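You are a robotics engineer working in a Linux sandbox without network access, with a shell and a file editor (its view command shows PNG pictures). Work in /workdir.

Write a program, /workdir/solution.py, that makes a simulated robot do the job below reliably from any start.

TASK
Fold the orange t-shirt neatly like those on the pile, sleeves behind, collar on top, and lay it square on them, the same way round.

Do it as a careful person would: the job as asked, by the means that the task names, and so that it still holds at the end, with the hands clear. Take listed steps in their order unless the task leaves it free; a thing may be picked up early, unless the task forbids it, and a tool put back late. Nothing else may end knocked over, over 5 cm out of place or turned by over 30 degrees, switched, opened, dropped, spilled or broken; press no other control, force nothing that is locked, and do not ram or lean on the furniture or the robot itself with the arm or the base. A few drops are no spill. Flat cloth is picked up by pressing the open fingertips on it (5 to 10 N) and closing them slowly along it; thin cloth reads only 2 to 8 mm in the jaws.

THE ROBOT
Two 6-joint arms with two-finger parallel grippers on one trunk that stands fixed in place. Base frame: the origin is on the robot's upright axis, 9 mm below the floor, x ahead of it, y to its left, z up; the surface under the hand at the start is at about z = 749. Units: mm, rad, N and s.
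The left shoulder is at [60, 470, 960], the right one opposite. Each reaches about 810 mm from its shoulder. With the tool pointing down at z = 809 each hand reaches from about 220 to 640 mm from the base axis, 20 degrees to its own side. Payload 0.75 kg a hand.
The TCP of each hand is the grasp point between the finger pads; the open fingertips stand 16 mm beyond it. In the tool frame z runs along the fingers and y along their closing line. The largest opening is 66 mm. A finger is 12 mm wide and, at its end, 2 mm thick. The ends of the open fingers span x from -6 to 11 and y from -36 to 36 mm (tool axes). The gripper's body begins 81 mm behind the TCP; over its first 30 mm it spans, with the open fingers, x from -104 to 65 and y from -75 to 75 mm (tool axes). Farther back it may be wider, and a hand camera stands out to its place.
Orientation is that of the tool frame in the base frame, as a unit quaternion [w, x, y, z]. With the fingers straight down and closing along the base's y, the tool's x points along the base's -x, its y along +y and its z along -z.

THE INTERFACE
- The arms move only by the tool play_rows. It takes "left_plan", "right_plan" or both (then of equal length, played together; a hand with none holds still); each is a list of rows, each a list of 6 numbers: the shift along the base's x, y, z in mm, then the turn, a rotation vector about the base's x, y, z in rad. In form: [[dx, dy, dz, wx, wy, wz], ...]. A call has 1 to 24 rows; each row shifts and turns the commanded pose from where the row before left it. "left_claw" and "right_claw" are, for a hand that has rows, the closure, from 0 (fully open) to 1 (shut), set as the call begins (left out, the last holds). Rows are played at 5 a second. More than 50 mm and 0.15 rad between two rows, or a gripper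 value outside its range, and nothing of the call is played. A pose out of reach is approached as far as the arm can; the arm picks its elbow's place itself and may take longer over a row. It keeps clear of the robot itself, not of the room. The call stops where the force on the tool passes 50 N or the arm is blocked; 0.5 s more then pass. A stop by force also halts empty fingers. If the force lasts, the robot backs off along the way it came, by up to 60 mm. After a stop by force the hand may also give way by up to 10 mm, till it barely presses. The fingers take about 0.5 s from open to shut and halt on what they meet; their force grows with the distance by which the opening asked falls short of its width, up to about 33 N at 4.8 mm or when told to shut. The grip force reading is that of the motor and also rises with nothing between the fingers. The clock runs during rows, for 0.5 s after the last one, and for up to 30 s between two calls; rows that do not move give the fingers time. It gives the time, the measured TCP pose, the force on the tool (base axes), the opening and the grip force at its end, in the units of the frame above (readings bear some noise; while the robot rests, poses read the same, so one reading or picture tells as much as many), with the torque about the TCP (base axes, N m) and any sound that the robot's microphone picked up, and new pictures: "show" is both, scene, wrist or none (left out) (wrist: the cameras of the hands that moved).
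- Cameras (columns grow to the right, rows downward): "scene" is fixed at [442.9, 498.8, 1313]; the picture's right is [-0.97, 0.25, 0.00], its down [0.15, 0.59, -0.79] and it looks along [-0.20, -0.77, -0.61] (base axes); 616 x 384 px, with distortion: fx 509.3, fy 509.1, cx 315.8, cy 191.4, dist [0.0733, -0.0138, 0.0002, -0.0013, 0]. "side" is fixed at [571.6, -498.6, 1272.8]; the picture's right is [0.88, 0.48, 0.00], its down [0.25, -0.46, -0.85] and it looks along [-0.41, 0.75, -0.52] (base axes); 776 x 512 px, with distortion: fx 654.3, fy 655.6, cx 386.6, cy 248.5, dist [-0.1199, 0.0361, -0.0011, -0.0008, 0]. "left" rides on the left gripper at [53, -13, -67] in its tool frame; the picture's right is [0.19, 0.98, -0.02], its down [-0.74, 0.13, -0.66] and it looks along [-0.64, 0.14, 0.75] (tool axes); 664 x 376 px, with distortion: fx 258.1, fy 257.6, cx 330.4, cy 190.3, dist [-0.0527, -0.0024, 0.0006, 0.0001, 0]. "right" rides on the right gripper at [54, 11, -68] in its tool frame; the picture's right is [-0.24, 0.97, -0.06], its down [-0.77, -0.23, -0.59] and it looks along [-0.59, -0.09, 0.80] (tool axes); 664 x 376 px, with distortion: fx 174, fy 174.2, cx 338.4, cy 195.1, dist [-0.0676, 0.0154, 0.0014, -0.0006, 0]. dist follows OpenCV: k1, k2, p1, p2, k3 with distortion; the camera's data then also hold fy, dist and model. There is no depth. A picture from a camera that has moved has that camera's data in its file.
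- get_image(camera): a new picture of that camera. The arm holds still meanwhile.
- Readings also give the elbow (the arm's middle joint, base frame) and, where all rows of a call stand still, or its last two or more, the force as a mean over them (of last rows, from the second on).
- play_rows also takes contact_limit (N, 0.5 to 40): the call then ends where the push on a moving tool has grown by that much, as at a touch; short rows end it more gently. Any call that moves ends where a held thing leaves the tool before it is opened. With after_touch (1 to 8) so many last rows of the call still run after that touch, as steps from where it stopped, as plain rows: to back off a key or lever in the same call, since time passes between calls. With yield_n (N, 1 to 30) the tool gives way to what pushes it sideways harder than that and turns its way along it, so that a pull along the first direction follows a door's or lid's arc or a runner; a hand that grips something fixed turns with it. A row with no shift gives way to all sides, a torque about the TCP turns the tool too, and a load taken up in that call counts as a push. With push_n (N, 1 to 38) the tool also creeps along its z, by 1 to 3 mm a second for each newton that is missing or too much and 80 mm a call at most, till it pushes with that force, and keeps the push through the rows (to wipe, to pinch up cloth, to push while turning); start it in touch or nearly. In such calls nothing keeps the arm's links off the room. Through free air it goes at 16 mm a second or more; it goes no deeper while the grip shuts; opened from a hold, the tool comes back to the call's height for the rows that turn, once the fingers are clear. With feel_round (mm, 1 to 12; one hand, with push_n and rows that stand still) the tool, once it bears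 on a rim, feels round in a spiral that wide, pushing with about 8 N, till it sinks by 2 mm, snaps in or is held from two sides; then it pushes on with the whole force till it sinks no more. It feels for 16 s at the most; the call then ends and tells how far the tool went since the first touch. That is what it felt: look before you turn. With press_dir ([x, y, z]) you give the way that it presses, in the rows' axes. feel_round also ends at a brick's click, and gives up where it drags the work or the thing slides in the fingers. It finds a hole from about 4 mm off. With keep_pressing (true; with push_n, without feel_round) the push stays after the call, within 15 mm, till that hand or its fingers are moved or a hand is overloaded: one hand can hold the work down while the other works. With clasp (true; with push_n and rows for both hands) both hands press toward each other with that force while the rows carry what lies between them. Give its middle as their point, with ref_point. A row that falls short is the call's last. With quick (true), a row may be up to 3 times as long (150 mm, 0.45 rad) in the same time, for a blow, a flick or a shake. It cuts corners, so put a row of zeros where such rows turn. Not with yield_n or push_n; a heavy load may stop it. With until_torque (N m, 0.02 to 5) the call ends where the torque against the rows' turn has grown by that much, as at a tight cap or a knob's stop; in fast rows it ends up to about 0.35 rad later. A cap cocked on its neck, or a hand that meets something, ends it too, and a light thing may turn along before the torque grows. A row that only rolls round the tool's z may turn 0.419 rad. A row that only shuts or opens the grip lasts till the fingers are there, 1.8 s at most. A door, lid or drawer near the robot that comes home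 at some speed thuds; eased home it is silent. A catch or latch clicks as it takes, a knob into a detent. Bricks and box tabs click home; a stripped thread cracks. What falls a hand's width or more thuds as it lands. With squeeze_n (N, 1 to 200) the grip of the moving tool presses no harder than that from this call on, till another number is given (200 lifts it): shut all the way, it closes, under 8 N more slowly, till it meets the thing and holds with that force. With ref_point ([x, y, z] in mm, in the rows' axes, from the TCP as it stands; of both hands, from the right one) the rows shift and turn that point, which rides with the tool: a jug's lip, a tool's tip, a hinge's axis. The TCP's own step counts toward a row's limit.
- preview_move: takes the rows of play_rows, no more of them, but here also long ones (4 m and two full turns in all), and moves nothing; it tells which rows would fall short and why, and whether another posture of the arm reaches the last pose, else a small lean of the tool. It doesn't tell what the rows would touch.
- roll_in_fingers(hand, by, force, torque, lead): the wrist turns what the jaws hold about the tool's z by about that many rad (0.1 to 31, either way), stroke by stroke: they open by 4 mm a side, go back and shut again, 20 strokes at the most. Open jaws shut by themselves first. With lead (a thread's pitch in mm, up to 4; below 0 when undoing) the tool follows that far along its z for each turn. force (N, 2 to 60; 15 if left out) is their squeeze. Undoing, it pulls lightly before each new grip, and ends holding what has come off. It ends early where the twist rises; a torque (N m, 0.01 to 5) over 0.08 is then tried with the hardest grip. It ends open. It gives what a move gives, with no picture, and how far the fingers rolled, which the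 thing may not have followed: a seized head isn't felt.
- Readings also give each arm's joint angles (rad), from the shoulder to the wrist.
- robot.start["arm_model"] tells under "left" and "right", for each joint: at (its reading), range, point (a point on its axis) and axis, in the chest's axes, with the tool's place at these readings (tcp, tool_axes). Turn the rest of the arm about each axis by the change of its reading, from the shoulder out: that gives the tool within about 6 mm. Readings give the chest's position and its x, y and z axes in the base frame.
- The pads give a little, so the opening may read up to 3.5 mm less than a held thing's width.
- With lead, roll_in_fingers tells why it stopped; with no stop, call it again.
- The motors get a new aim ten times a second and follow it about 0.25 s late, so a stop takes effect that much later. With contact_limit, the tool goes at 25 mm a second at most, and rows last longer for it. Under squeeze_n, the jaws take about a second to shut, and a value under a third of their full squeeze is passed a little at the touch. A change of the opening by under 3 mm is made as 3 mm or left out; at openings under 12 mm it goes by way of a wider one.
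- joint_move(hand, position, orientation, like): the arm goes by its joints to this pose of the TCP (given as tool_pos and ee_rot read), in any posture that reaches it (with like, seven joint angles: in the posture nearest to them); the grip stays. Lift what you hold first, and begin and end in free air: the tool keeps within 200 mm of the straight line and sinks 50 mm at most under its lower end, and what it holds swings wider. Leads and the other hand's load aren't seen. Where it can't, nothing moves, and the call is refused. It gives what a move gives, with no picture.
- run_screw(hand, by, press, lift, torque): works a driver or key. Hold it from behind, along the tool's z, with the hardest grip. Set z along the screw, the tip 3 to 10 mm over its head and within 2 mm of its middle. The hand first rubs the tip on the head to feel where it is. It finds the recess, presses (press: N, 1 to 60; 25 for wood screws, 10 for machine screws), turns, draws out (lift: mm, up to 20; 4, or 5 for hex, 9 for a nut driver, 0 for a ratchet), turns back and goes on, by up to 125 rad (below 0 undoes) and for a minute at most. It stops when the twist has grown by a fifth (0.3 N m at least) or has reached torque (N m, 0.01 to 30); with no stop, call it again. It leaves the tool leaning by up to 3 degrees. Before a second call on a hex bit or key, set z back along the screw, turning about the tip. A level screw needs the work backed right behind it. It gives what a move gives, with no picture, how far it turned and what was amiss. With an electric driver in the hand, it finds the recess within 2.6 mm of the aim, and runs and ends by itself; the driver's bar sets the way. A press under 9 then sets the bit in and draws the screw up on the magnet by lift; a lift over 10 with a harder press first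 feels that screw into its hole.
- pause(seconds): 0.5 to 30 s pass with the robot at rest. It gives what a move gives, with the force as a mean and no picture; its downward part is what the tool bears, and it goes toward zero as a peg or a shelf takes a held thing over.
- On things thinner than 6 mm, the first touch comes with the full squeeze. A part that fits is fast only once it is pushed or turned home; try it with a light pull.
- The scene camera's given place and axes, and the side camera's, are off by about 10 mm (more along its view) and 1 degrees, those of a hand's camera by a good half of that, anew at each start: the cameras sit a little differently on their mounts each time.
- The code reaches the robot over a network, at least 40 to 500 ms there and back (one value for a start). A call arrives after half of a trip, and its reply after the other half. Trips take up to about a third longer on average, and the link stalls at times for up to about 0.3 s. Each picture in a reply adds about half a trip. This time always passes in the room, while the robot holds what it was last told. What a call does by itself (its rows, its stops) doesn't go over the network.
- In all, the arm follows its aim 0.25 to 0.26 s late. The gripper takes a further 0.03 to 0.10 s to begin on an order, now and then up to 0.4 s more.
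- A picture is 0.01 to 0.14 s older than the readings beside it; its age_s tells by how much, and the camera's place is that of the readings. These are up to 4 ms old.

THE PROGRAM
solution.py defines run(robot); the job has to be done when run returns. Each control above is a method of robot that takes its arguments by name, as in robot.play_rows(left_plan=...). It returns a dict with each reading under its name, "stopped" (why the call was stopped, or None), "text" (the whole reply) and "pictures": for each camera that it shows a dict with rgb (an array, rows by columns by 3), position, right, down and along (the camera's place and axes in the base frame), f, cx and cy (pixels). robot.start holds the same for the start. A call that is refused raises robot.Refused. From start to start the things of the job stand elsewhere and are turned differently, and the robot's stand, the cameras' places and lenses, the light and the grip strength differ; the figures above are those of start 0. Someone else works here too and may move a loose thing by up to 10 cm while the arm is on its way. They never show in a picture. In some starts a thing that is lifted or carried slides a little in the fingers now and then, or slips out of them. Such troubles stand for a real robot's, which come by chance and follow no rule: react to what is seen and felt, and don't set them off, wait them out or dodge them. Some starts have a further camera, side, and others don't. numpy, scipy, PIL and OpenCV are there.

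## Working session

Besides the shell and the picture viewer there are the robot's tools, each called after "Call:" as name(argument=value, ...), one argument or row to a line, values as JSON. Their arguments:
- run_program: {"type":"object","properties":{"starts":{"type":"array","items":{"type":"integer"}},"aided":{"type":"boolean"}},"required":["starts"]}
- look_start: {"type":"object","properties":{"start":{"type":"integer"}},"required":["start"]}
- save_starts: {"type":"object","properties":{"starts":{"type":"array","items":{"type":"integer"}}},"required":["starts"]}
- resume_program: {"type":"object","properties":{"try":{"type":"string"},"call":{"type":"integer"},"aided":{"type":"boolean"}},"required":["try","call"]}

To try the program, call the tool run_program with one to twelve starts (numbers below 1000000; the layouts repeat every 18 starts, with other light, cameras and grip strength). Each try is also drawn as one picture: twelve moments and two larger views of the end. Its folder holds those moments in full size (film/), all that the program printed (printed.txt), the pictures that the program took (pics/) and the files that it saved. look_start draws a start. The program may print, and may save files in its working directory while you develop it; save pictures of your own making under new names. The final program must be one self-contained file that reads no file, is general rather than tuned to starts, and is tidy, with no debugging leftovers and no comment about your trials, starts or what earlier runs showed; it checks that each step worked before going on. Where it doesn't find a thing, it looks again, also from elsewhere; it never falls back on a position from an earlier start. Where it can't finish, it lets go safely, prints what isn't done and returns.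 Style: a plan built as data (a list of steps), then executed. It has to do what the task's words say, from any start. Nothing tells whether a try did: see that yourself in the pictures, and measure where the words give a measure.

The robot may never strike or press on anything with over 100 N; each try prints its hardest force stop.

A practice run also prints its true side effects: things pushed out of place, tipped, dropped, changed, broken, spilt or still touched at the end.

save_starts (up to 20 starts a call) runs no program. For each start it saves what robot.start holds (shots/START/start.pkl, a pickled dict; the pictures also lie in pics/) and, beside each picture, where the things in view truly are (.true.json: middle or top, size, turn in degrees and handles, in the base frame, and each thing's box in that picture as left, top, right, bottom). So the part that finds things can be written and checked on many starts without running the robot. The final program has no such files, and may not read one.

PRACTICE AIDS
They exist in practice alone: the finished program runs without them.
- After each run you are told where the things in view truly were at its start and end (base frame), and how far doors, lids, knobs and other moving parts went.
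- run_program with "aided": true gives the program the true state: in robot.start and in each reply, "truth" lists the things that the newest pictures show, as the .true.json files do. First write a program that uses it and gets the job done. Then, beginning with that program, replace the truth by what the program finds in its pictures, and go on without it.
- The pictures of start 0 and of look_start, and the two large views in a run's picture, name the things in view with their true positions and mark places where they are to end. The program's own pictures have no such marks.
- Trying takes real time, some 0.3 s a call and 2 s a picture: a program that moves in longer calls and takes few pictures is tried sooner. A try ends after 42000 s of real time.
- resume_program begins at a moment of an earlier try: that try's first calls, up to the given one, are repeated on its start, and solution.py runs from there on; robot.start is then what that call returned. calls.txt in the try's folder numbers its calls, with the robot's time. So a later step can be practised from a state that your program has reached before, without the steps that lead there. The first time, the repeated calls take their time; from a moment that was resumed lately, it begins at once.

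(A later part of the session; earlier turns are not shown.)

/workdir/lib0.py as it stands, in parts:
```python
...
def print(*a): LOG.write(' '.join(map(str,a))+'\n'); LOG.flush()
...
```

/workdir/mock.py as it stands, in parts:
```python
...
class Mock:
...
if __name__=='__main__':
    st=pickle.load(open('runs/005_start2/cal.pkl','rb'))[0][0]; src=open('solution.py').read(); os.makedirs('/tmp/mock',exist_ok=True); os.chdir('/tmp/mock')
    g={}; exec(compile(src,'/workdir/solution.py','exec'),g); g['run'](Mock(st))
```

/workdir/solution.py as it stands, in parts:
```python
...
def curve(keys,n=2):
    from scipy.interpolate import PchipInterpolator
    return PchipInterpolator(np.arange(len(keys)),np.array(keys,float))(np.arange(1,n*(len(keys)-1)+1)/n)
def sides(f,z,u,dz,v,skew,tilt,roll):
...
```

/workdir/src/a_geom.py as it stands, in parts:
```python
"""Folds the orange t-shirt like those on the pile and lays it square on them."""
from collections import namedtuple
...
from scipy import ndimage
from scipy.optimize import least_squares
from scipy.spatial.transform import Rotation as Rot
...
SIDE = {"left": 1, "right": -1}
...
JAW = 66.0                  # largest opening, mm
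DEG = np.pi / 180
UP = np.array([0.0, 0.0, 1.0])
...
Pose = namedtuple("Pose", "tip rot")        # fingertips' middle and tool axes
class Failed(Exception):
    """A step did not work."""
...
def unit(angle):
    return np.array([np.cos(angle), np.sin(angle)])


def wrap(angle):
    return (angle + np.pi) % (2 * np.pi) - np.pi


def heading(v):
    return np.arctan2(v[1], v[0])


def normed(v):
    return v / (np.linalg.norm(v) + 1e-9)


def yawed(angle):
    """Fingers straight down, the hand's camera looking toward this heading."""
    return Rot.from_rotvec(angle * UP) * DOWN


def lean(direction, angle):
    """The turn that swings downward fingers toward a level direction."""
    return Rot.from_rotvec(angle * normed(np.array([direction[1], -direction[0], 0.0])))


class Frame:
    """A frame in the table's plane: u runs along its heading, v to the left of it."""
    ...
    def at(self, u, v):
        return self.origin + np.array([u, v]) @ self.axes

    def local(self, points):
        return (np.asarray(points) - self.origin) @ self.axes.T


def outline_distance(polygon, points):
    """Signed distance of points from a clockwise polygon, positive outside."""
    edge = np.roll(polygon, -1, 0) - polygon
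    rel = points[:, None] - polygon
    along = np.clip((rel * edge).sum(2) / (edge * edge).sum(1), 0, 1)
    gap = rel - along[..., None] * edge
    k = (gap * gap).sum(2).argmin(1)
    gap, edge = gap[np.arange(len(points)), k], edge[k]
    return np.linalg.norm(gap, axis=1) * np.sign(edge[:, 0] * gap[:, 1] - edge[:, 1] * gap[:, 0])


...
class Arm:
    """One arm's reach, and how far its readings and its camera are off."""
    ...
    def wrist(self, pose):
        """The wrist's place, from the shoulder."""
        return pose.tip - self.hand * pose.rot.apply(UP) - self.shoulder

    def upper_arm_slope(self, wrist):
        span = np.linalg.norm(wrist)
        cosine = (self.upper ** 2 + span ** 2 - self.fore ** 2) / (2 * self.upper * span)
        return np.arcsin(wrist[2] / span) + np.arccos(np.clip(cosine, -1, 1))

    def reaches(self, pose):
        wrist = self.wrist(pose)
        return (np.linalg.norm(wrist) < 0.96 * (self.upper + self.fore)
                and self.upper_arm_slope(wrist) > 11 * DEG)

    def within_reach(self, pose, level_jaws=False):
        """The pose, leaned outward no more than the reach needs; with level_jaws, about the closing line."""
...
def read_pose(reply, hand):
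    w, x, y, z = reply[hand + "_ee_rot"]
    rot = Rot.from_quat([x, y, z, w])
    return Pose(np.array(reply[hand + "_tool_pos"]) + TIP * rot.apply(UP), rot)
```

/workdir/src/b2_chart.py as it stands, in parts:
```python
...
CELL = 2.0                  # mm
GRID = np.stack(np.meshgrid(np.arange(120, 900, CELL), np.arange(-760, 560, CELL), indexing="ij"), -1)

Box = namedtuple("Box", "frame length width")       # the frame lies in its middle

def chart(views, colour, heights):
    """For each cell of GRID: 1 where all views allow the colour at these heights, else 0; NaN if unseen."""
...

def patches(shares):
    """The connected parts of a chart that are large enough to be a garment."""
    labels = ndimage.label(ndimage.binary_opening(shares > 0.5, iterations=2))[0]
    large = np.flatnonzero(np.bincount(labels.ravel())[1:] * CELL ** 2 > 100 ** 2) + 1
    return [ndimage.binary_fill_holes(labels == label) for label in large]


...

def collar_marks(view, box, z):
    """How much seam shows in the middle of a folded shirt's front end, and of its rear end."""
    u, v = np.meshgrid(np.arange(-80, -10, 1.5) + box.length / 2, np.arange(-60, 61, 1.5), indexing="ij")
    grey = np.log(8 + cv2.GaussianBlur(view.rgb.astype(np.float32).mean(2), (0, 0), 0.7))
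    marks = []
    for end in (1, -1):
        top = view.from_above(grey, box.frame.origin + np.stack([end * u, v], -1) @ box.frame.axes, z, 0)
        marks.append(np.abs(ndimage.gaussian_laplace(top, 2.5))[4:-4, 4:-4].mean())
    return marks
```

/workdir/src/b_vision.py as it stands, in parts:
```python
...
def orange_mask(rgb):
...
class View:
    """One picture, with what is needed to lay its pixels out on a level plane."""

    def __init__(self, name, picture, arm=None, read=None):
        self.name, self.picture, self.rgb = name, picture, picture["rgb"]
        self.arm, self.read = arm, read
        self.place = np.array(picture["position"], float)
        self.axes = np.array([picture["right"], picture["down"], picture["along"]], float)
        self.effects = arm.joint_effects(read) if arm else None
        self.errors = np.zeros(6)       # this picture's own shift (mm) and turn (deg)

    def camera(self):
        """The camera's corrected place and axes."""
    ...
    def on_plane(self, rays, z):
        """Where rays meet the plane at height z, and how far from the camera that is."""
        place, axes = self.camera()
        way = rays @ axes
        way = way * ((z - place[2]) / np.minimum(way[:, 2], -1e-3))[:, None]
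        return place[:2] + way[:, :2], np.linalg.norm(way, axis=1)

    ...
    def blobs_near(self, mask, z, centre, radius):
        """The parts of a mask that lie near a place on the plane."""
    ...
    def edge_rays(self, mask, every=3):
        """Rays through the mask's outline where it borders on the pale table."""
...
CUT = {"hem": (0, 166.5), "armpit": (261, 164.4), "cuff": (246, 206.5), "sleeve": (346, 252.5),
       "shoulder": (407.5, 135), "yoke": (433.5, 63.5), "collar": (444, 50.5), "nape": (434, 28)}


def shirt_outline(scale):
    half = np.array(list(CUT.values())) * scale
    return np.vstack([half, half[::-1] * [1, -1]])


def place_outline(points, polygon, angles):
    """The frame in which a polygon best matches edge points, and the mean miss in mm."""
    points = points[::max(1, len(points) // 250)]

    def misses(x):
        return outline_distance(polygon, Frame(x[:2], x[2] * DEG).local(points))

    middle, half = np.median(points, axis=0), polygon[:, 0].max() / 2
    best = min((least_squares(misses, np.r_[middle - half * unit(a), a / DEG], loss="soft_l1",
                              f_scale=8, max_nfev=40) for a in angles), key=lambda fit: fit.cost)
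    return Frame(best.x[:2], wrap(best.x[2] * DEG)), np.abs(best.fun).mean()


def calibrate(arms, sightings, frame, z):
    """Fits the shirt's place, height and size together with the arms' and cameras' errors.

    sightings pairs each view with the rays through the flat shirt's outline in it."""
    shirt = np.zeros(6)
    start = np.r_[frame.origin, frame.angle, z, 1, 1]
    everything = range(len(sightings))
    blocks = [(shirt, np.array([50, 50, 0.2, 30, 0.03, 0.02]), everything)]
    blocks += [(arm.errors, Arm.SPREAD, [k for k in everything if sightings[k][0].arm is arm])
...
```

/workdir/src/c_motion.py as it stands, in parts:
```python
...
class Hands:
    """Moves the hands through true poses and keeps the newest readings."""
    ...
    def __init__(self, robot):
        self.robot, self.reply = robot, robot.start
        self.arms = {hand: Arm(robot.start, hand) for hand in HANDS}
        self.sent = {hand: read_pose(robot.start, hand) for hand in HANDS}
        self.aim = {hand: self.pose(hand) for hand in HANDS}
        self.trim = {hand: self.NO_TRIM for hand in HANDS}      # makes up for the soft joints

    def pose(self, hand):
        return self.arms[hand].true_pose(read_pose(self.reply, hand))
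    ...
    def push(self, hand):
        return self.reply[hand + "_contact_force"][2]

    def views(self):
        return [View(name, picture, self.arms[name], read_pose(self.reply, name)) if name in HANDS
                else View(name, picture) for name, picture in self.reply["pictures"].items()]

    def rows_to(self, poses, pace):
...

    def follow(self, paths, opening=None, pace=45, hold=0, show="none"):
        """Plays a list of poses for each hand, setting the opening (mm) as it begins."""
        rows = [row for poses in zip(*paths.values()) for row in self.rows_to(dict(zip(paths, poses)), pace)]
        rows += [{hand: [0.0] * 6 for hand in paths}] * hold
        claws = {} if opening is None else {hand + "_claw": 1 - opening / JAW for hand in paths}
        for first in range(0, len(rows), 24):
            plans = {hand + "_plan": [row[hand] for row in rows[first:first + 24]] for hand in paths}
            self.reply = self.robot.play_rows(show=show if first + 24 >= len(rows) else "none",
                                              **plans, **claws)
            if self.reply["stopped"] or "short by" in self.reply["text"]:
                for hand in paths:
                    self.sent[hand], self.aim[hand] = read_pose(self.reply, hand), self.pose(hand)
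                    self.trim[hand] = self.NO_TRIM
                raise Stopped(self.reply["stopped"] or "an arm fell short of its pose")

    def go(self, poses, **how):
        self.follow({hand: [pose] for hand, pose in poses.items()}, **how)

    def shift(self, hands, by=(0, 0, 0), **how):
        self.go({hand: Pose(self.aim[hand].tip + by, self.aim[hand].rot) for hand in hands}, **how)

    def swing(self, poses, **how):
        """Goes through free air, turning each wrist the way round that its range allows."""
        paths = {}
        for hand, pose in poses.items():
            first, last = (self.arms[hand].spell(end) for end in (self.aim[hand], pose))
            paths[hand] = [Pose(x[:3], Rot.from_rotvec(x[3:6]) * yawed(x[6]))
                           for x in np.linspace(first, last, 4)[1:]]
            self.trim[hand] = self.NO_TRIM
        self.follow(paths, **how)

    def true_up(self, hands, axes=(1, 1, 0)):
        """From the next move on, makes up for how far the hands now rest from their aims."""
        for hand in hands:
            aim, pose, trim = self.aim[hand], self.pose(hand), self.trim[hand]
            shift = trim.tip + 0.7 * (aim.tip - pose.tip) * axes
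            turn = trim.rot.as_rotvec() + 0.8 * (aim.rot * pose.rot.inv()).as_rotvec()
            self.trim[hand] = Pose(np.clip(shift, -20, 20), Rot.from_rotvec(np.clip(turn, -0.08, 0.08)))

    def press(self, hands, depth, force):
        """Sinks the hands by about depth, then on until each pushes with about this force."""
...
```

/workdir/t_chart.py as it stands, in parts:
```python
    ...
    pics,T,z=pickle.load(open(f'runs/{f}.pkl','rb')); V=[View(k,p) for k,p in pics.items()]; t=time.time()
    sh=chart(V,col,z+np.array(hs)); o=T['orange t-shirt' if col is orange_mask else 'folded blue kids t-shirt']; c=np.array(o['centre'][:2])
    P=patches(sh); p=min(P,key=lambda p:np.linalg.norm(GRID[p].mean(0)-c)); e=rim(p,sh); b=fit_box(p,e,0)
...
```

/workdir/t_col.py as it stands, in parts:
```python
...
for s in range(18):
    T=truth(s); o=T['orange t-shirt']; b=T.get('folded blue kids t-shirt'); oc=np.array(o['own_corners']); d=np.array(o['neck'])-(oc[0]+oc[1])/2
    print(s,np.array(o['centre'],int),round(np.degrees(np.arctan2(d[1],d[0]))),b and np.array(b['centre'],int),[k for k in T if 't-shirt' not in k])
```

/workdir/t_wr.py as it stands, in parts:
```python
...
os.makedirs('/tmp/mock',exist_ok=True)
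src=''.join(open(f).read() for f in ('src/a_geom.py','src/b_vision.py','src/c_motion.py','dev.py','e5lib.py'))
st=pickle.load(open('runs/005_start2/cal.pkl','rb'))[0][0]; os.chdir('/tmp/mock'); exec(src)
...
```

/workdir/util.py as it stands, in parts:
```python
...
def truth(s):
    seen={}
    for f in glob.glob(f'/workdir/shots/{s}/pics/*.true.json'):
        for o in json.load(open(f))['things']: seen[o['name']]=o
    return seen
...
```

```bash
cd /workdir && mkdir -p old && cp -r src old/src2 && python - <<'E'
s=open('src/b2_chart.py').read()
a=s.index('def patches'); b=s.index('def collar_marks')
s=s[:a]+'''def large_parts(cells):
    labels = ndimage.label(cells)[0]
    return [labels == 1 + k for k in np.flatnonzero(np.bincount(labels.ravel())[1:] * CELL ** 2 > 90 ** 2)]


def bare_table(shares):
    """The cells of a chart that lack its colour, but for prints and seams on the cloth."""
    return sum(large_parts(ndimage.binary_opening(shares <= 0.5, iterations=3)), np.zeros(shares.shape)) > 0


def find_patches(views, colour, heights):
    """The garments of one colour that the views show."""
    shares = chart(views, colour, heights)
    table, patches = bare_table(shares), []
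    cloth = ndimage.binary_fill_holes(ndimage.binary_closing(shares > 0.5, iterations=5)) & ~table
    for cells in large_parts(ndimage.binary_opening(cloth, iterations=2)):
        rim = (cells & ndimage.binary_dilation(table)) | (table & ndimage.binary_dilation(cells))
        if rim.sum() > 150:
            patches.append(Patch(cells, GRID[rim], GRID[cells].mean(0), colour, heights))
    return patches


def has_moved(patch, views):
    """Whether the table now shows well inside a patch."""
    table = bare_table(chart(views, patch.colour, patch.heights))
    return (table & ndimage.binary_erosion(patch.cells, iterations=6)).sum() > 0.04 * patch.cells.sum()


def fit_box(patch, toward):
    """The rectangle along a patch's edge, headed as nearly this way as its sides allow."""
    middle, size, angle = cv2.minAreaRect(GRID[patch.cells].astype(np.float32))
    quarters = round(wrap(toward - angle * DEG) / (np.pi / 2))
    first = np.r_[middle, angle + 90 * quarters, np.roll(size, quarters)]

    def misses(x):
        beyond = np.abs(Frame(x[:2], x[2] * DEG).local(patch.edge)) - x[3:] / 2
        return np.r_[beyond.max(1), 0.1 * (x - first)]

    x = least_squares(misses, first, loss="soft_l1", f_scale=2).x
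    return Box(Frame(x[:2], wrap(x[2] * DEG)), x[3], x[4])


def side_edges(patch, frame, u):
    """How far a patch reaches toward each hand's side of a frame, at u."""
    along, across = frame.local(GRID[patch.cells]).T
    near = np.abs(along - u) < 16
    if not near.any():
        raise Failed("there is no cloth where it is to be gripped")
    return {hand: np.percentile(SIDE[hand] * across[near], 99) + CELL for hand in HANDS}


'''+s[b:]
s=s.replace('''Box = named''','''Patch = namedtuple("Patch", "cells edge middle colour heights")
Box = named''')
open('src/b2_chart.py','w').write(s)
s=open('src/b_vision.py').read()
a=s.index('def place_outline'); b=s.index('def calibrate')
s=s[:a]+'''def place_shirt(points, scale, guesses, fold=1000.0):
    """Matches edge points with a shirt whose side beyond v = fold is folded in.

    Gives its frame, where that fold lies at the hem and at the nape, and the mean miss in mm."""
    points, outline = points[::max(1, len(points) // 250)], shirt_outline(scale)

    def misses(x):
        local = Frame(x[:2], x[2] * DEG).local(points)
        beyond_fold = local[:, 1] - np.interp(local[:, 0], (0, LENGTH), x[3:])
        return np.r_[np.maximum(outline_distance(outline, local), beyond_fold), 0.02 * (x[3:] - fold)]

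    best = min((least_squares(misses, np.r_[guess.origin, guess.angle / DEG, fold, fold], loss="soft_l1",
                              f_scale=4, max_nfev=60) for guess in guesses), key=lambda fit: fit.cost)
    return Frame(best.x[:2], wrap(best.x[2] * DEG)), best.x[3:], np.abs(best.fun).mean()


'''+s[b:]
s=s.replace('''"nape": (434, 28)}
''','''"nape": (434, 28)}
LENGTH = CUT["nape"][0]
''')
open('src/b_vision.py','w').write(s)
s=open('src/a_geom.py').read()
s=s.replace('''def yawed(angle):''','''def above(place, z):
    return np.array([place[0], place[1], z], float)


def yawed(angle):''')
s=s.replace('''        return (np.asarray(points) - self.origin) @ self.axes.T
''','''        return (np.asarray(points) - self.origin) @ self.axes.T

    def moved(self, u, v=0.0, turn=0.0):
        return Frame(self.at(u, v), self.angle + turn)

    def toward(self, other, share):
        return Frame(self.origin + share * (other.origin - self.origin),
                     self.angle + share * wrap(other.angle - self.angle))

    def near(self, other, mm, degrees):
        return (np.linalg.norm(other.origin - self.origin) < mm
                and abs(wrap(other.angle - self.angle)) < degrees * DEG)
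''')
s=s.replace('from scipy.optimize','from scipy.interpolate import PchipInterpolator\nfrom scipy.optimize')
s=s.replace('''def outline_distance''','''def curve(keys):
    """Key rows, from the first on, with a smoothly fitting row between each two."""
    return PchipInterpolator(np.arange(len(keys)), np.array(keys, float))(np.arange(1, 2 * len(keys) - 1) / 2)


def outline_distance''')
open('src/a_geom.py','w').write(s)
s=open('src/c_motion.py').read()
s=s.replace('''        return [View(name, picture, self.arms[name], read_pose(self.reply, name)) if name in HANDS
                else View(name, picture) for name, picture in self.reply["pictures"].items()]
''','''        """The newest pictures of the hands' cameras and of the scene camera."""
        pictures = self.reply["pictures"]
        views = [View(hand, pictures[hand], np.zeros(6), self.arms[hand], read_pose(self.reply, hand))
                 for hand in HANDS if hand in pictures]
        return views + [View("scene", pictures["scene"], self.scene_errors)] if "scene" in pictures else views
''')
s=s.replace('''      # makes up for the soft joints
''','''      # makes up for the soft joints
        self.scene_errors = np.zeros(6)
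''')
s=s.replace('''    def follow(self, paths, opening=None, pace=45, hold=0, show="none"):
        """Plays a list of poses for each hand, setting the opening (mm) as it begins."""
        rows = [row for poses in zip(*paths.values()) for row in self.rows_to(dict(zip(paths, poses)), pace)]
        rows += [{hand: [0.0] * 6 for hand in paths}] * hold
        claws = {} if opening is None else {hand + "_claw": 1 - opening / JAW for hand in paths}''','''    def follow(self, path, opening=None, pace=45, hold=0, show="none"):
        """Plays a path, a list of poses by hand, setting the opening (mm) as it begins."""
        hands = list(path[0])
        rows = [row for poses in path for row in self.rows_to(poses, pace)]
        rows += [{hand: [0.0] * 6 for hand in hands}] * hold
        claws = {} if opening is None else {hand + "_claw": 1 - opening / JAW for hand in hands}''')
s=s.replace('first + 24]] for hand in paths}','first + 24]] for hand in hands}').replace('''                for hand in paths:
''','''                for hand in hands:
''')
s=s.replace("self.follow({hand: [pose] for hand, pose in poses.items()}, **how)","self.follow([poses], **how)")
s=s.replace('''        paths = {}
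''','''        path = [{}, {}, {}]
''').replace('''            paths[hand] = [Pose(x[:3], Rot.from_rotvec(x[3:6]) * yawed(x[6]))
                           for x in np.linspace(first, last, 4)[1:]]
''','''            for stage, x in zip(path, np.linspace(first, last, 4)[1:]):
                stage[hand] = Pose(x[:3], Rot.from_rotvec(x[3:6]) * yawed(x[6]))
''').replace('self.follow(paths, **how)','self.follow(path, **how)')
open('src/c_motion.py','w').write(s+'\n')
s=open('src/b_vision.py').read()
s=s.replace('def __init__(self, name, picture, arm=None, read=None):','def __init__(self, name, picture, errors, arm=None, read=None):').replace('self.errors = np.zeros(6)       #','self.errors = errors        #')
open('src/b_vision.py','w').write(s)
E
cat > src/d_job.py <<'E'
# ---------------------------------------------------------------- the job

# Heights over the table (mm) between which each thing's edge is looked for.
FLAT, STRIP, PACKET, PILE, ON_PILE = (2,), (3, 9), (4, 14), (14, 30), (46, 54)
PILE_TOP = 41.0

# Where the hands look from to measure the flat shirt: x, y aside, height, heading inward, lean.
MEASURING_POSES = [(300, 150, 380, 20, 5), (260, 130, 260, 0, 10), (450, 140, 200, -90, -25),
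                   (330, 140, 150, 0, 0), (330, 220, 120, 90, 10), (520, 220, 150, 130, 0),
                   (420, 250, 330, 90, 15)]
WORK_MIDDLE = np.array([460.0, 50.0])


class Job:
    """What is known of the shirt and the pile, with the moves that fold and the checks that follow them."""

    def __init__(self, robot):
        self.hands = Hands(robot)
        self.table = 740.0          # a first guess; measured with the shirt
        self.shirt = None           # frame in the hem's middle, headed toward the collar
        self.scale = np.ones(2)
        self.cloth = None           # the shirt's patch, as last seen
        self.packet = None          # the folded shirt's box, headed toward the collar
        self.pile = None            # the pile's box, headed toward the collars
        self.pile_patch = None
        self.home = None            # the frame in which the pile belongs
        self.width = None           # what the shirt is folded to

    # ------------------------------------------------ looking

    def spot(self, place, colour, heights, within=200):
        """The patch nearest to a place in the newest pictures, or None."""
        patches = find_patches(self.hands.views(), colour, self.table + np.array(heights))
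        patches = sorted(patches, key=lambda patch: np.linalg.norm(patch.middle - place))
        return patches[0] if patches and np.linalg.norm(patches[0].middle - place) < within else None

    def survey(self, place, colour, heights):
        """Looks at a place with both hands, from elsewhere too if the thing doesn't show."""
        for x, aside, height in ((340, 210, 300), (270, 270, 360), (430, 260, 300)):
            poses = {}
            for hand in HANDS:
                tip = np.array([x, place[1] + SIDE[hand] * aside, self.table + height])
                way = place - tip[:2]
                tilt = np.arctan2(np.linalg.norm(way) + 55, height + 90) - 38 * DEG
                poses[hand] = Pose(tip, lean(way, tilt) * yawed(heading(way)))
            self.hands.swing(poses, opening=JAW, show="both")
            patch = self.spot(place, colour, heights)
            if patch:
                return patch
        raise Failed("the cameras don't show the cloth")

    def look_down(self, frame):
        """Looks at a folded shirt's place from above, between the right hand's fingers."""
        yaw = wrap(2 * frame.angle) / 2
        pose = Pose(above(frame.origin - 50 * unit(yaw), self.table + 280), yawed(yaw))
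        self.hands.swing({"right": pose}, opening=JAW, show="both")

    def measure_shirt(self):
        """Measures the flat shirt from many sides, and by it the errors of the arms and cameras."""
        hands, sightings = self.hands, []
        for errors in [hands.scene_errors] + [arm.errors for arm in hands.arms.values()]:
            errors[:] = 0
        for spot in MEASURING_POSES:
            x, aside, height, inward, tilt = spot
            yaws = {hand: -SIDE[hand] * inward * DEG for hand in HANDS}
            hands.swing({hand: Pose(np.array([x, 30 + SIDE[hand] * aside, self.table + height]),
                                    lean(unit(yaw), tilt * DEG) * yawed(yaw)) for hand, yaw in yaws.items()},
                        opening=JAW, hold=1, show="both" if spot is MEASURING_POSES[-1] else "wrist")
            for view in hands.views():
                rays = view.edge_rays(view.blobs_near(orange_mask(view.rgb), self.table, WORK_MIDDLE, 380), 6)
                if len(rays) > 20:
                    sightings.append((view, rays))
        if len(sightings) < 6:
            raise Failed("the cameras don't show the orange shirt")
        points = np.vstack([view.on_plane(rays, self.table)[0] for view, rays in sightings])
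        guesses = [Frame(np.median(points, axis=0), turn * DEG).moved(-LENGTH / 2) for turn in range(0, 360, 45)]
        rough = place_shirt(points, 1, guesses)[0]
        shirt, z, scale, misses = calibrate(hands.arms.values(), sightings, rough, self.table)
        note("cal", shirt.origin, shirt.angle / DEG, z, scale * 100, np.array(misses))
        if max(misses) > 4:
            raise Failed("the pictures of the shirt don't agree")
        self.shirt, self.table, self.scale = shirt, z - FLAT[0], scale
        self.cloth = (self.spot(shirt.at(LENGTH / 2, 0), orange_mask, FLAT)
                      or self.survey(shirt.at(LENGTH / 2, 0), orange_mask, FLAT))

    def find_pile(self):
        """Finds the pile where it belongs, its size and the end at which its collars lie."""
        places = [self.home] if self.home else []
        for place in places + [Frame((420, -380), -0.5), Frame((330, -520), -1.0), Frame((580, -300), 0)]:
            for within in (300, 80):
                self.look_down(place)
                patch = self.spot(place.origin, pile_mask, PILE, within)
                if not patch:
                    break
                box = fit_box(patch, 0)
                if box.width > box.length:
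                    box = fit_box(patch, box.frame.angle + np.pi / 2)
                place = box.frame
            if patch and 0.4 < box.length / LENGTH < 0.6 and 0.33 < box.width / LENGTH < 0.5:
                break
        else:
            raise Failed("the cameras don't show the pile")
        front, rear = collar_marks(self.hands.views()[0], box, self.table + PILE_TOP)
        note("pile", box, front * 1000, rear * 1000)
        if rear > 1.3 * front:
            box = box._replace(frame=box.frame.moved(0, turn=np.pi))
        self.pile, self.pile_patch, self.home = box, patch, box.frame
        self.width = self.width or np.clip(box.width, 172, 184)

    def see_shirt(self, folds):
        """Finds the shirt again after so many side folds; tells whether they lie where they should."""
        self.cloth = self.survey(self.shirt.at(LENGTH / 2, 0), orange_mask, STRIP if folds == 2 else FLAT)
        if folds == 2:
            box = fit_box(self.cloth, self.shirt.angle)
            self.shirt = box.frame.moved(-box.length / 2)
            note("strip", box)
            return abs(box.width - self.width) < 25 and abs(box.length - LENGTH) < 40
        guesses = [self.shirt, Frame(self.cloth.middle, self.shirt.angle).moved(-LENGTH / 2, 45 * folds)]
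        self.shirt, fold, miss = place_shirt(self.cloth.edge, self.scale, guesses, *[self.width / 2] * folds)
        note("shirt", self.shirt.origin, self.shirt.angle / DEG, fold, miss)
        return miss < 8 and (not folds or np.abs(fold - self.width / 2).max() < 25)

    # ------------------------------------------------ handling cloth

    def hover(self, poses, opening, patch):
        """Brings the hands over their places, and makes sure that the cloth still lies there."""
        self.hands.swing(poses, opening=opening, show="both")
        if has_moved(patch, self.hands.views()):
            raise Failed("the cloth was moved")
        self.hands.true_up(poses)

    def holding(self):
        return all(self.hands.opening(hand) > 1.0 for hand in HANDS)

    def pinch(self, rise=0.0):
        self.hands.shift(HANDS, rise * UP, opening=0, hold=2, pace=5, show=SHOW)
        if not self.holding():
            raise Failed("the fingers closed on nothing")

    def haul(self, *stages, pace=40):
        """Takes held cloth along paths; if a hand loses it on the way, the other lays it back."""
        done = [dict(self.hands.aim)]
        for stage in stages:
            if not self.holding():
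                self.hands.follow(done[::-1], pace=pace)
                raise Failed("the cloth slipped out of the fingers")
            self.hands.follow(stage, pace=pace, show=SHOW2)
            done += stage

    def let_go(self):
        """Opens the hands a little and lifts those that are near the table."""
        self.hands.shift(HANDS, opening=max(24, *map(self.hands.opening, HANDS)), hold=1)
        self.hands.go({hand: Pose(above(aim.tip, max(aim.tip[2], self.table + 130)), aim.rot)
                       for hand, aim in self.hands.aim.items()}, pace=30)

    def at_sides(self, frame, u, height, v, skew, tilt, roll):
        """Both hands at u and v to either side, leaning inward by tilt and ahead by skew, rolled (deg)."""
        poses = {}
        for hand, side in SIDE.items():
            inward = frame.angle - side * (90 - skew) * DEG
            poses[hand] = Pose(above(frame.at(u, side * v), self.table + height),
                               lean(unit(inward), tilt * DEG) * yawed(inward + side * roll * DEG))
        return poses

    def between_edges(self, frame, u):
        """The frame midway between the cloth's side edges at u, and how far they lie from it."""
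        edges = side_edges(self.cloth, frame, u)
        return frame.moved(u, (edges["left"] - edges["right"]) / 2), (edges["left"] + edges["right"]) / 2

    # ------------------------------------------------ folding

    def slide_shirt(self, folds, goal, presses, yaws, bulge=(0, 0)):
        """Presses on the shirt with both hands and slides it into the frame goal."""
        start, end = self.shirt.moved(LENGTH / 2), goal.moved(LENGTH / 2)

        def poses(share, heights):
            frame = start.toward(end, share)
            frame = Frame(frame.origin + np.sin(np.pi * share) * np.array(bulge), frame.angle).moved(-LENGTH / 2)
            turn = wrap(frame.angle - end.angle)
            return {hand: self.hands.arms[hand].within_reach(
                Pose(above(frame.at(*presses[hand]), heights[hand]), yawed(yaws[hand] * DEG + turn)), True)
                for hand in HANDS}

        self.hover(poses(0, dict.fromkeys(HANDS, self.table + 60)), 40, self.cloth)
        self.hands.press(HANDS, 62 - 3 * folds, 6)
        heights = {hand: self.hands.aim[hand].tip[2] for hand in HANDS}
        stages = 6 + int(abs(wrap(end.angle - start.angle)) / 0.16)
        self.shirt = goal
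        self.hands.follow([poses(share, heights) for share in np.linspace(0, 1, stages + 1)[1:]])
        self.hands.shift(HANDS, 70 * UP)

    def shirt_slid(self, folds, goal, **_):
        return self.see_shirt(folds) and self.shirt.moved(LENGTH / 2).near(goal.moved(LENGTH / 2), 30, 8)

    def fold_side(self, side):
        """Pinches the cuff and the hem's corner on one side and lays them over onto the back."""
        opening, bite, low = VAR["w"], VAR["a"], VAR["low"]
        shirt, out = self.shirt, side * unit(self.shirt.angle + np.pi / 2)
        edges = {"left": self.scale * (315, 238), "right": self.scale * (50, 166)}
        yaws = {"left": shirt.angle - np.pi, "right": shirt.angle}
        drawn = shirt.moved(0, side * opening / 2)      # the closing fingers draw the shirt outward

        def poses(turn, height, tilt=0.0, inward=0.0):
            result = {}
            for hand, (u, v) in edges.items():
                radius = v - bite - self.width / 2 - 10
                place = drawn.at(u, side * (v - bite - radius * (1 - np.cos(turn)) - inward))
                result[hand] = Pose(above(place, self.table + height + 0.8 * radius * np.sin(turn)),
                                    lean(out, tilt * DEG) * yawed(yaws[hand]))
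            return result

        self.hover({hand: self.hands.arms[hand].within_reach(pose, True) for hand, pose in poses(0, 40).items()},
                   opening, self.cloth)
        self.hands.press(HANDS, 46, 9)
        self.pinch(1)
        arc = [poses(np.pi * t, 5 + 10 * t, 30 * max(0, 2 * t - 1)) for t in np.linspace(0, 1, 13)[1:]]
        self.shirt = drawn
        self.haul(arc[:4], arc[4:])
        self.hands.shift(HANDS, opening=20, hold=1)
        self.hands.follow([poses(np.pi, low, 30, 30), poses(np.pi, 80, 30, 45)], pace=20)

    def side_folded(self, side):
        return self.see_shirt(1 if side > 0 else 2)

    def fold_across(self):
        """Takes the strip by its shoulders and lays its upper half over, the collar just past the hem."""
        strip, grip, opening = fit_box(self.cloth, self.shirt.angle + np.pi), 34, 44
        lane, half = self.between_edges(strip.frame, grip - strip.length / 2)
        self.hover(self.at_sides(lane, 0, 40, half + 12 - opening / 2, 2, 12, -90), opening, self.cloth)
        self.hands.press(HANDS, 38, 7)
        self.pinch(-4)
        v, hem = half - 8, strip.length - grip
        if VAR["cross"] == "drag":
            self.haul([self.at_sides(lane, *row) for row in curve(
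                [(0, 8, v, 2, 12, -90), (5, 70, v, 5, 18, -65), (30, 140, v, 5, 28, -30), (70, 195, v, 5, 34, 0)])])
            self.hands.shift(HANDS, show="both")
            seen = self.spot(lane.at(170, 0), orange_mask, STRIP)
            along, across = lane.local(seen.edge).T
            hem = np.median(along[(along > 200) & (np.abs(across) < 60)])
            note("hem", hem)
            end = hem + 16 - grip
            self.haul([self.at_sides(lane, *row) for row in curve(
                [(70, 195, v, 5, 34, 0), (end - 140, 168, v, 8, 34, 10), (end - 90, 128, v, 12, 34, 25),
                 (end - 35, 72, v, 16, 36, 55), (end + 6, 24, v, 20, 38, 85)])])
            skew = 20
        else:
            end = hem + 16 - grip
            skew = 35
            arc = [self.at_sides(lane, (end + 6) * (1 - np.cos(np.pi * t)) / 2, 14 + 8 * t + VAR["cross"] * np.sin(np.pi * t), v,
                                 np.interp(t, (0, .3, 1), (2, 25, 35)), np.interp(t, (0, .25, .6, 1), (12, 22, 25, 38)),
                                 np.interp(t, (0, .5, 1), (-90, 70, 85))) for t in np.linspace(0, 1, 19)[1:]]
            self.haul(arc[:6], arc[6:12], arc[12:])
            self.hands.press(HANDS, 8, 5)
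            height = np.mean([self.hands.aim[hand].tip[2] for hand in HANDS]) - self.table
            lane, skew = Frame((515, 75), 0).moved(-end), 20
            self.hands.go(self.at_sides(lane, end + 6, height, v, skew, 38, 85), pace=20)
        self.hands.shift(HANDS, opening=20, hold=1)
        self.hands.follow([self.at_sides(lane, end + 6, 32, v + 34, skew, 38, 85),
                           self.at_sides(lane, end, 95, v + 55, skew, 38, 85)], pace=25)
        self.shirt = Frame(lane.at(end + grip, 0), self.shirt.angle)

    def folded_across(self):
        self.cloth = self.survey(self.shirt.at(LENGTH / 4, 0), orange_mask, PACKET)
        self.packet = fit_box(self.cloth, self.shirt.angle + np.pi)
        note("packet", self.packet)
        return self.packet.length < 0.62 * LENGTH

    # ------------------------------------------------ stacking

    def slide_pile(self, goal, depth):
        """Presses the right hand's open fingers into the pile, down to depth, and slides it into the frame goal."""
        start, end = self.pile.frame.moved(5), goal.moved(5)
        end.origin += 18 * normed(end.origin - start.origin)        # the soft pile trails the fingers
        turn = wrap(end.angle - start.angle)
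        middle_yaw = wrap(2 * (start.angle + turn / 2)) / 2

        def pose(share, height):
            tip = above(start.toward(end, share).origin, self.table + height)
            upright = Pose(tip, yawed(middle_yaw + (share - 0.5) * turn))
            return {"right": self.hands.arms["right"].within_reach(upright, True)}

        parked = Pose(np.array([300, 280, self.table + 300]), yawed(-1.2))
        self.hover({"left": parked, **pose(0, depth + 65)}, JAW, self.pile_patch)
        self.hands.go(pose(0, depth), pace=20)
        self.pile = self.pile._replace(frame=goal)
        self.hands.follow([pose(share, depth) for share in np.linspace(0, 1, 7)[1:]], pace=30)
        self.hands.go(pose(1, depth + 80))

    def fetch_pile(self, goal):
        if self.pile.frame is self.home:
            self.find_pile()
        self.slide_pile(goal, 28)

    def pile_fetched(self, goal):
        if self.pile.frame is self.home:
            return False
        self.cloth = self.survey((self.packet.frame.origin + goal.origin) / 2, orange_mask, PACKET)
        self.pile_patch = self.spot(goal.origin, pile_mask, PILE) or self.survey(goal.origin, pile_mask, PILE)
        self.packet = fit_box(self.cloth, self.packet.frame.angle)
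        self.pile = fit_box(self.pile_patch, goal.angle)
        note("fetched", self.pile, self.packet)
        return self.pile.frame.near(goal, 35, 15)

    def stack(self):
        """Scoops up all layers at the folded shirt's shoulders, lets it hang and lays it out on the pile."""
        grip, opening, tilt, skew = 46, 58, 39, 14
        lane, half = self.between_edges(self.packet.frame, self.packet.length / 2 - grip)
        reach, rise = opening / 2 * unit(tilt * DEG)        # from the lower fingertip to the jaws' middle

        def scoop(depth, height):
            return self.at_sides(lane, (depth - 15) * np.tan(skew * DEG), height, half - depth - reach, skew, tilt, 90)

        self.hover(scoop(-15, rise + 35), opening, self.cloth)
        self.hands.press(HANDS, 35, 5)
        self.hands.go({hand: Pose(above(pose.tip, self.hands.aim[hand].tip[2] + 0.6 * max(0, self.hands.push(hand) - 3)),
                                  pose.rot) for hand, pose in scoop(15, 0).items()}, pace=15)
        self.pinch()
        v, hang = half - 16, self.packet.length - grip
        top = PILE_TOP + hang + 45
        lift = [self.at_sides(lane, *row) for row in curve(
            [(0, 20, v - 8, skew, tilt, 90), (-15, 80, v - 4, 12, 42, 70), (-60, 150, v, 8, 48, 35),
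             (-120, top - 45, v, 4, 50, 10), (-150, top, v, 0, 50, 0)])]
        over = self.pile.frame.moved(self.pile.length / 2 - grip)
        lay = [self.at_sides(over, u, PILE_TOP + height, *rest) for u, height, *rest in curve(
            [(20 - hang, hang + 45, v, 0, 50, 0), (5 - hang, hang + 35, v, 0, 50, 0), (22 - hang, hang - 2, v, 0, 50, 0),
             (-0.55 * hang, 0.8 * hang, v, 2, 48, 12), (-0.3 * hang, 0.58 * hang, v, 5, 45, 35),
             (-0.1 * hang, 0.32 * hang, v, 8, 42, 62), (5, 20, v, 10, 40, 88)])]
        self.haul(lift[:2], lift[2:], lay[1:4], lay[4:8], lay[8:], pace=32)
        self.hands.shift(HANDS, opening=30, hold=1)
        self.hands.follow([self.at_sides(over, 0, PILE_TOP + 27, v + 37, 10, 40, 88),
                           self.at_sides(over, 0, PILE_TOP + 90, v + 57, 10, 30, 88)], pace=25)
        self.packet = self.packet._replace(frame=self.pile.frame)

    def stacked(self):
        if self.packet.frame is not self.pile.frame:
            self.pile_fetched(self.pile.frame)
            return False
        self.pile_patch = self.survey(self.pile.frame.origin, orange_mask, ON_PILE)
        note("stacked", fit_box(self.pile_patch, self.pile.frame.angle))
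        return True

    def return_pile(self):
        self.slide_pile(self.home, 38)

    def pile_returned(self):
        self.look_down(self.pile.frame)
        self.pile_patch = self.spot(self.pile.frame.origin, orange_mask, ON_PILE)
        if not self.pile_patch:
            raise Failed("the cameras don't show the shirt on the pile")
        self.pile = fit_box(self.pile_patch, self.pile.frame.angle)
        note("returned", self.pile)
        return self.pile.frame.near(self.home, 28, 15)


# ---------------------------------------------------------------- the plan

Step = namedtuple("Step", "name act check details", defaults=(None, {}))


def make_plan():
    lane = Frame((670, 70), np.pi) if VAR["cross"] == "drag" else Frame((640, 0), np.pi)
    return [
        Step("measure the shirt", Job.measure_shirt),
        Step("measure the pile", Job.find_pile),
        Step("turn the shirt crosswise", Job.slide_shirt, Job.shirt_slid,
             dict(folds=0, goal=Frame((495, -130), np.pi / 2), bulge=(0, 30),
                  presses={"left": (330, 130), "right": (75, -80)}, yaws={"left": 30, "right": 90})),
        Step("fold in the near side", Job.fold_side, Job.side_folded, dict(side=1)),
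        Step("draw the shirt nearer", Job.slide_shirt, Job.shirt_slid,
             dict(folds=1, goal=Frame((315, -130), np.pi / 2),
                  presses={"left": (350, 55), "right": (70, 55)}, yaws={"left": -60, "right": 60})),
        Step("fold in the far side", Job.fold_side, Job.side_folded, dict(side=-1)),
        Step("turn the collar toward the robot", Job.slide_shirt, Job.shirt_slid,
             dict(folds=2, goal=lane, bulge=(20, 10),
                  presses={"left": (350, -50), "right": (160, 55)}, yaws={"left": 0, "right": 170})),
        Step("fold the shirt in half", Job.fold_across, Job.folded_across),
        Step("slide the pile within reach of both hands", Job.fetch_pile, Job.pile_fetched,
             dict(goal=Frame((330, -150), 0))),
        Step("lay the shirt on the pile", Job.stack, Job.stacked),
        Step("slide the pile back to its place", Job.return_pile, Job.pile_returned),
    ]


def carry_out(job, step, tries=3):
    """Does a step, again if need be, until its check holds."""
    for _ in range(tries):
        trouble = None
        note("STEP", step.name)
        try:
            step.act(job, **step.details)
        except Failed as failure:
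            trouble = failure
            note("TROUBLE", failure)
            job.let_go()
        if step.check(job, **step.details) if step.check else not trouble:
            return
        note("TROUBLE check")
    raise trouble or Failed("it doesn't look right afterwards")


def run(robot):
    job, plan = Job(robot), make_plan()
    for number, step in enumerate(plan):
        try:
            carry_out(job, step)
        except (Failed, robot.Refused) as failure:
            print(f"Could not {step.name}: {failure}.")
            print("Not done: " + "; ".join(left.name for left in plan[number:]) + ".")
            return
    print("The orange shirt lies folded on the pile.")
E
cat > dev2.py <<'E'

# ---- development harness (never part of the final program)
import pickle, base64, time, zlib, sys
np.set_printoptions(suppress=True, precision=1, linewidth=220)
LOG = open('log.txt', 'w')
def fmt(a):
    if isinstance(a, Box): return 'Box(%.0f,%.0f %.1f° %.0fx%.0f)' % (*a.frame.origin, a.frame.angle / DEG, a.length, a.width)
    return '%.1f' % a if isinstance(a, (float, np.floating)) else str(a)
def log(*a): LOG.write(' '.join(map(fmt, a)) + '\n'); LOG.flush()
TRUTH = {}; CALLS = [0]; T0 = time.time(); JOB = []; VAR = {}; SHOW = 'none'; SHOW2 = 'scene'; STEP = [-1, '']
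class Spy:
    def __init__(s, robot):
        s.r = robot; s.start = robot.start; s.note(s.start); s.Refused = robot.Refused
    def note(s, r):
        for o in r.get('truth', []): TRUTH[o['name']] = o
    def __getattr__(s, name):
        def call(**k):
            r = getattr(s.r, name)(**k); CALLS[0] += 1; s.note(r); return r
        return call
_follow = Hands.follow
def follow(s, path, **how):
    f = sys._getframe(1); names = []
    while f and len(names) < 3: names.append(f.f_code.co_name); f = f.f_back
    try: _follow(s, path, **how)
    finally:
        r = s.reply
        for h in path[0]:
            p = s.pose(h); a = s.aim[h]
            log(CALLS[0], '<'.join(n for n in names if n != 'go')[:24], h[0], 't', r['clock'], 'aim', a.tip.round(0), 'err', p.tip - a.tip, 'rot', (p.rot * a.rot.inv()).as_rotvec() / DEG,
                'z', (100 * a.rot.apply(UP)).round(), 'q', (np.array(r[h + '_joint angles'][4:]) / DEG).round(), 'Fz', r[h + '_contact_force'][2], 'w', r[h + '_grip_width'], r['stopped'] or '',
                [l[:160] for l in r['text'].split('\n') if 'short' in l] or '', round(time.time() - T0))
Hands.follow = follow
def plain(x):
    if isinstance(x, Frame): return ('F', x.origin, x.angle, id(x))
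    if isinstance(x, Rot): return ('R', x.as_quat())
    if callable(x): return ('C', x.__name__)
    if hasattr(x, '_fields'): return ('N', type(x).__name__, [plain(y) for y in x])
    if isinstance(x, dict): return ('D', {k: plain(y) for k, y in x.items()})
    return ('V', x)
FRAMES = {}
def rich(x):
    k = x[0]
    if k == 'F': return FRAMES.setdefault(x[3], Frame(x[1], x[2]))
    if k == 'R': return Rot.from_quat(x[1])
    if k == 'C': return globals()[x[1]]
    if k == 'N': return globals()[x[1]](*map(rich, x[2]))
    if k == 'D': return {k: rich(y) for k, y in x[1].items()}
    return x[1]
def note(tag, *a):
    job = JOB[0]; H = job.hands
    log('#', tag, *a, '@%d t%.0f' % (CALLS[0], H.reply['clock']))
    if tag == 'STEP':
        if a[0] != STEP[1]:
            STEP[:] = [s.name for s in _plan()].index(a[0]), a[0]
            pickle.dump(dict(step=a[0], call=CALLS[0], truth=dict(TRUTH), layout=VAR['layout'], job=plain({k: v for k, v in vars(job).items() if k != 'hands'}), hands=plain({k: getattr(H, k) for k in ('sent', 'aim', 'trim', 'scene_errors')}),
                         arms={h: vars(H.arms[h]) for h in HANDS}), open('state_%02d.pkl' % STEP[0], 'wb'))
    elif not tag.startswith('TROUBLE'):
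        out = {}
        for v in H.views():
            place, axes = v.camera(); out[v.name] = dict(v.picture, position=place, right=axes[0], down=axes[1], along=axes[2])
        pickle.dump((out, dict(TRUTH), job.table), open('look_%d%s.pkl' % (STEP[0], tag), 'wb'))
        for n, o in TRUTH.items():
            if 'orange' in n or ('kids' in n and tag in ('pile', 'fetched', 'stacked', 'returned')): log('   TRUE', n[:12], str({k: o[k] for k in o if k not in ('name', 'box')}).replace('.0', '').replace(', ', ',').replace("'", ''))
def wrist_angles(arm, pose):
    w, tool = arm.wrist(pose), pose.rot.apply(UP); out, sl = normed(w * [1, 1, 0]), arm.upper_arm_slope(w)
    fore = normed(w - arm.upper * (np.cos(sl) * out + np.sin(sl) * UP)); n = normed(np.cross(fore, tool)); p = np.cross(UP, out); y = pose.rot.apply([0, 1, 0])
    return np.array([np.arctan2(np.cross(p, n) @ fore, p @ n), np.arccos(fore @ tool), np.arctan2(np.cross(n, y) @ tool, n @ y)]) / DEG
_rows_to = Hands.rows_to
def rows_to(s, poses, pace):
    rows = _rows_to(s, poses, pace)
    for h in poses:
        q = wrist_angles(s.arms[h], s.aim[h]); extra = (s.aim[h].rot * poses[h].rot.inv()).magnitude() / DEG
        if abs(q[0]) > 140 or q[1] < 10 or abs(q[2]) > 168 or not s.arms[h].reaches(s.aim[h]) or (extra > 4 and s.aim[h].tip[2] < 800): log('   RISK', h, s.aim[h].tip.round(), q.round(), s.arms[h].reaches(s.aim[h]), extra)
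    return rows
Hands.rows_to = rows_to
_init, _run, _plan = Job.__init__, run, make_plan
RESUME = None; LAST = 99
LAYOUTS = np.array([(426,54),(454,50),(434,71),(443,148),(419,124),(462,50),(437,25),(428,58),(502,137),(458,109),(453,52),(486,125),(491,-32),(496,137),(468,156),(513,161),(455,-81),(466,27)])
def init(s, robot):
    JOB.append(s)
    if not RESUME: return _init(s, robot)
    Arm.__init__ = lambda a, start, hand: vars(a).update(RESUME['arms'][hand])
    _init(s, robot); vars(s).update(rich(RESUME['job'])); vars(s.hands).update(rich(RESUME['hands']))
Job.__init__ = init
def make_plan():
    plan = _plan()
    return plan[[s.name for s in plan].index(RESUME['step']) if RESUME else 0:LAST + 1]
def run(robot):
    if RESUME: TRUTH.update(RESUME['truth']); CALLS[0] = RESUME['call']
    spy = Spy(robot); o = TRUTH.get('orange t-shirt')
    VAR['layout'] = RESUME['layout'] if RESUME else int(np.linalg.norm(LAYOUTS - o['centre'][:2], axis=1).argmin()) if o else 0
    VAR.update(variant(VAR['layout'])); log('# VAR', VAR)
    _run(spy)
E
cat > var.py <<'E'
def variant(k):
    return dict([dict(w=56,a=35,low=25),dict(w=46,a=25,low=25),dict(w=46,a=25,low=15),dict(w=38,a=20,low=20)][k%4],cross=['drag',110,60][k%3])
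E
cat > mk.py <<'E'
"""mk.py [RUN STEP [LAST]]: builds the development solution.py, to resume at a step of a run"""
import sys,pickle,zlib,base64
s=''.join(open(f).read() for f in('src/a_geom.py','src/b_vision.py','src/b2_chart.py','src/c_motion.py','src/d_job.py','dev2.py','var.py'))
a=sys.argv[1:]
if len(a)>1:
    raw=open(f'runs/{a[0]}/state_{int(a[1]):02d}.pkl','rb').read(); st=pickle.loads(raw); print(st['step'],'call',st['call'])
    s+='RESUME=pickle.loads(zlib.decompress(base64.b64decode(%r)))\n'%base64.b64encode(zlib.compress(raw))
if len(a) in(1,3): s+='LAST=%s\n'%a[-1]
open('solution.py','w').write(s)
E
cat > mock2.py <<'E'
"""dry run: a kinematic robot and ideal patches"""
import sys,os,pickle,numpy as np
from mock import Mock
from util import start,truth
n=int(sys.argv[1]); st=start(n); T=truth(n); st['truth']=list(T.values()); src=open('solution.py').read(); os.makedirs('/tmp/mock',exist_ok=True); os.chdir('/tmp/mock')
exec(compile(src,'/workdir/solution.py','exec'))
o=T['orange t-shirt']; oc=np.array(o['own_corners'])[:,:2]; hem=(oc[0]+oc[1])/2
c=np.array(T['folded blue kids t-shirt']['corners'])[:,:2]; c=c[np.argsort(c[:,0])]; PF=Frame(c.mean(0),heading(c[2:].mean(0)-c[:2].mean(0)))
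def patch(f,poly,colour,h):
    m=np.zeros(GRID.shape[:2],'u1'); cv2.fillPoly(m,[((f.origin+poly@f.axes-GRID[0,0])/CELL)[:,::-1].round().astype('i4')],1); m=m>0
    return Patch(m,GRID[m&~ndimage.binary_erosion(m)],GRID[m].mean(0),colour,h)
R=np.array([(1,1),(1,-1),(-1,-1),(-1,1)])*[107,88]
def find_patches(views,colour,h):
    j=JOB[0]; k=STEP[0]
    if colour is pile_mask or h[0]-j.table>40: return [patch(j.pile.frame if j.pile else PF,R,colour,h)]
    if h[0]-j.table==PACKET[0]: return [patch(j.packet.frame if j.packet else j.shirt.moved(107),R,colour,h)]
    P=shirt_outline(1); P[:,1]=np.clip(P[:,1],-88 if k>=5 else -999,88 if k>=3 else 999)
    return [patch(j.shirt.moved(110 if k==7 else 0),P,colour,h)]
def has_moved(*a): return False
def collar_marks(*a): return 2.,1.
def measure(j): j.shirt=Frame(hem,heading(np.array(o['neck'][:2])-hem)); j.table=750.; j.cloth=j.spot(hem,orange_mask,FLAT,999)
Job.measure_shirt=measure
run(Mock(st)); os.system("grep -E '^#|RISK' log.txt | grep -E 'STEP|RISK|TROUB|VAR'")
E
python mk.py && for k in 0 4; do python mock2.py $k; done
```

```text
# VAR {'layout': 0, 'w': 56, 'a': 35, 'low': 25, 'cross': 'drag'}
# STEP measure the shirt @0 t0
# STEP measure the pile @0 t0
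# STEP turn the shirt crosswise @2 t3
# STEP fold in the near side @7 t17
   RISK left [474. 185. 765.] [-14.  93.  63.] True 5.3
   RISK right [402. -80. 765.] [ 19.  90. -51.] True 5.1
   RISK left [504. 185. 775.] [-13.  89.  63.] True 12.5
   RISK right [432. -80. 775.] [ 18.  85. -52.] True 11.9
# STEP draw the shirt nearer @15 t31
# STEP fold in the far side @21 t40
# STEP turn the collar toward the robot @29 t54
   RISK right [442.   8. 749.] [  41.   69. -107.] True 9.6
   RISK right [456.   8. 749.] [  38.   65. -111.] True 17.7
   RISK right [468.   9. 749.] [-39.  64. -74.] True 15.2
   RISK right [480.   9. 749.] [-41.  61. -78.] True 12.8
   RISK right [491.  11. 749.] [-42.  59. -83.] True 10.6
   RISK right [501.  13. 749.] [-44.  56. -87.] True 8.6
   RISK right [510.  15. 749.] [-45.  54. -92.] True 5.9
# STEP fold the shirt in half @36 t70
# STEP slide the pile within reach of both hands @46 t92
# STEP lay the shirt on the pile @53 t107
# STEP slide the pile back to its place @70 t137
The orange shirt lies folded on the pile.
# VAR {'layout': 4, 'w': 56, 'a': 35, 'low': 25, 'cross': 110}
# STEP measure the shirt @0 t0
# STEP measure the pile @0 t0
# STEP turn the shirt crosswise @2 t4
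# STEP fold in the near side @7 t18
   RISK left [474. 185. 765.] [-14.  93.  63.] True 5.3
   RISK right [402. -80. 765.] [ 19.  90. -51.] True 5.1
   RISK left [504. 185. 775.] [-13.  89.  63.] True 12.5
   RISK right [432. -80. 775.] [ 18.  85. -52.] True 11.9
# STEP draw the shirt nearer @15 t32
# STEP fold in the far side @21 t41
# STEP turn the collar toward the robot @29 t55
# STEP fold the shirt in half @35 t68
# STEP slide the pile within reach of both hands @51 t97
# STEP lay the shirt on the pile @58 t112
# STEP slide the pile back to its place @75 t142
The orange shirt lies folded on the pile.
```

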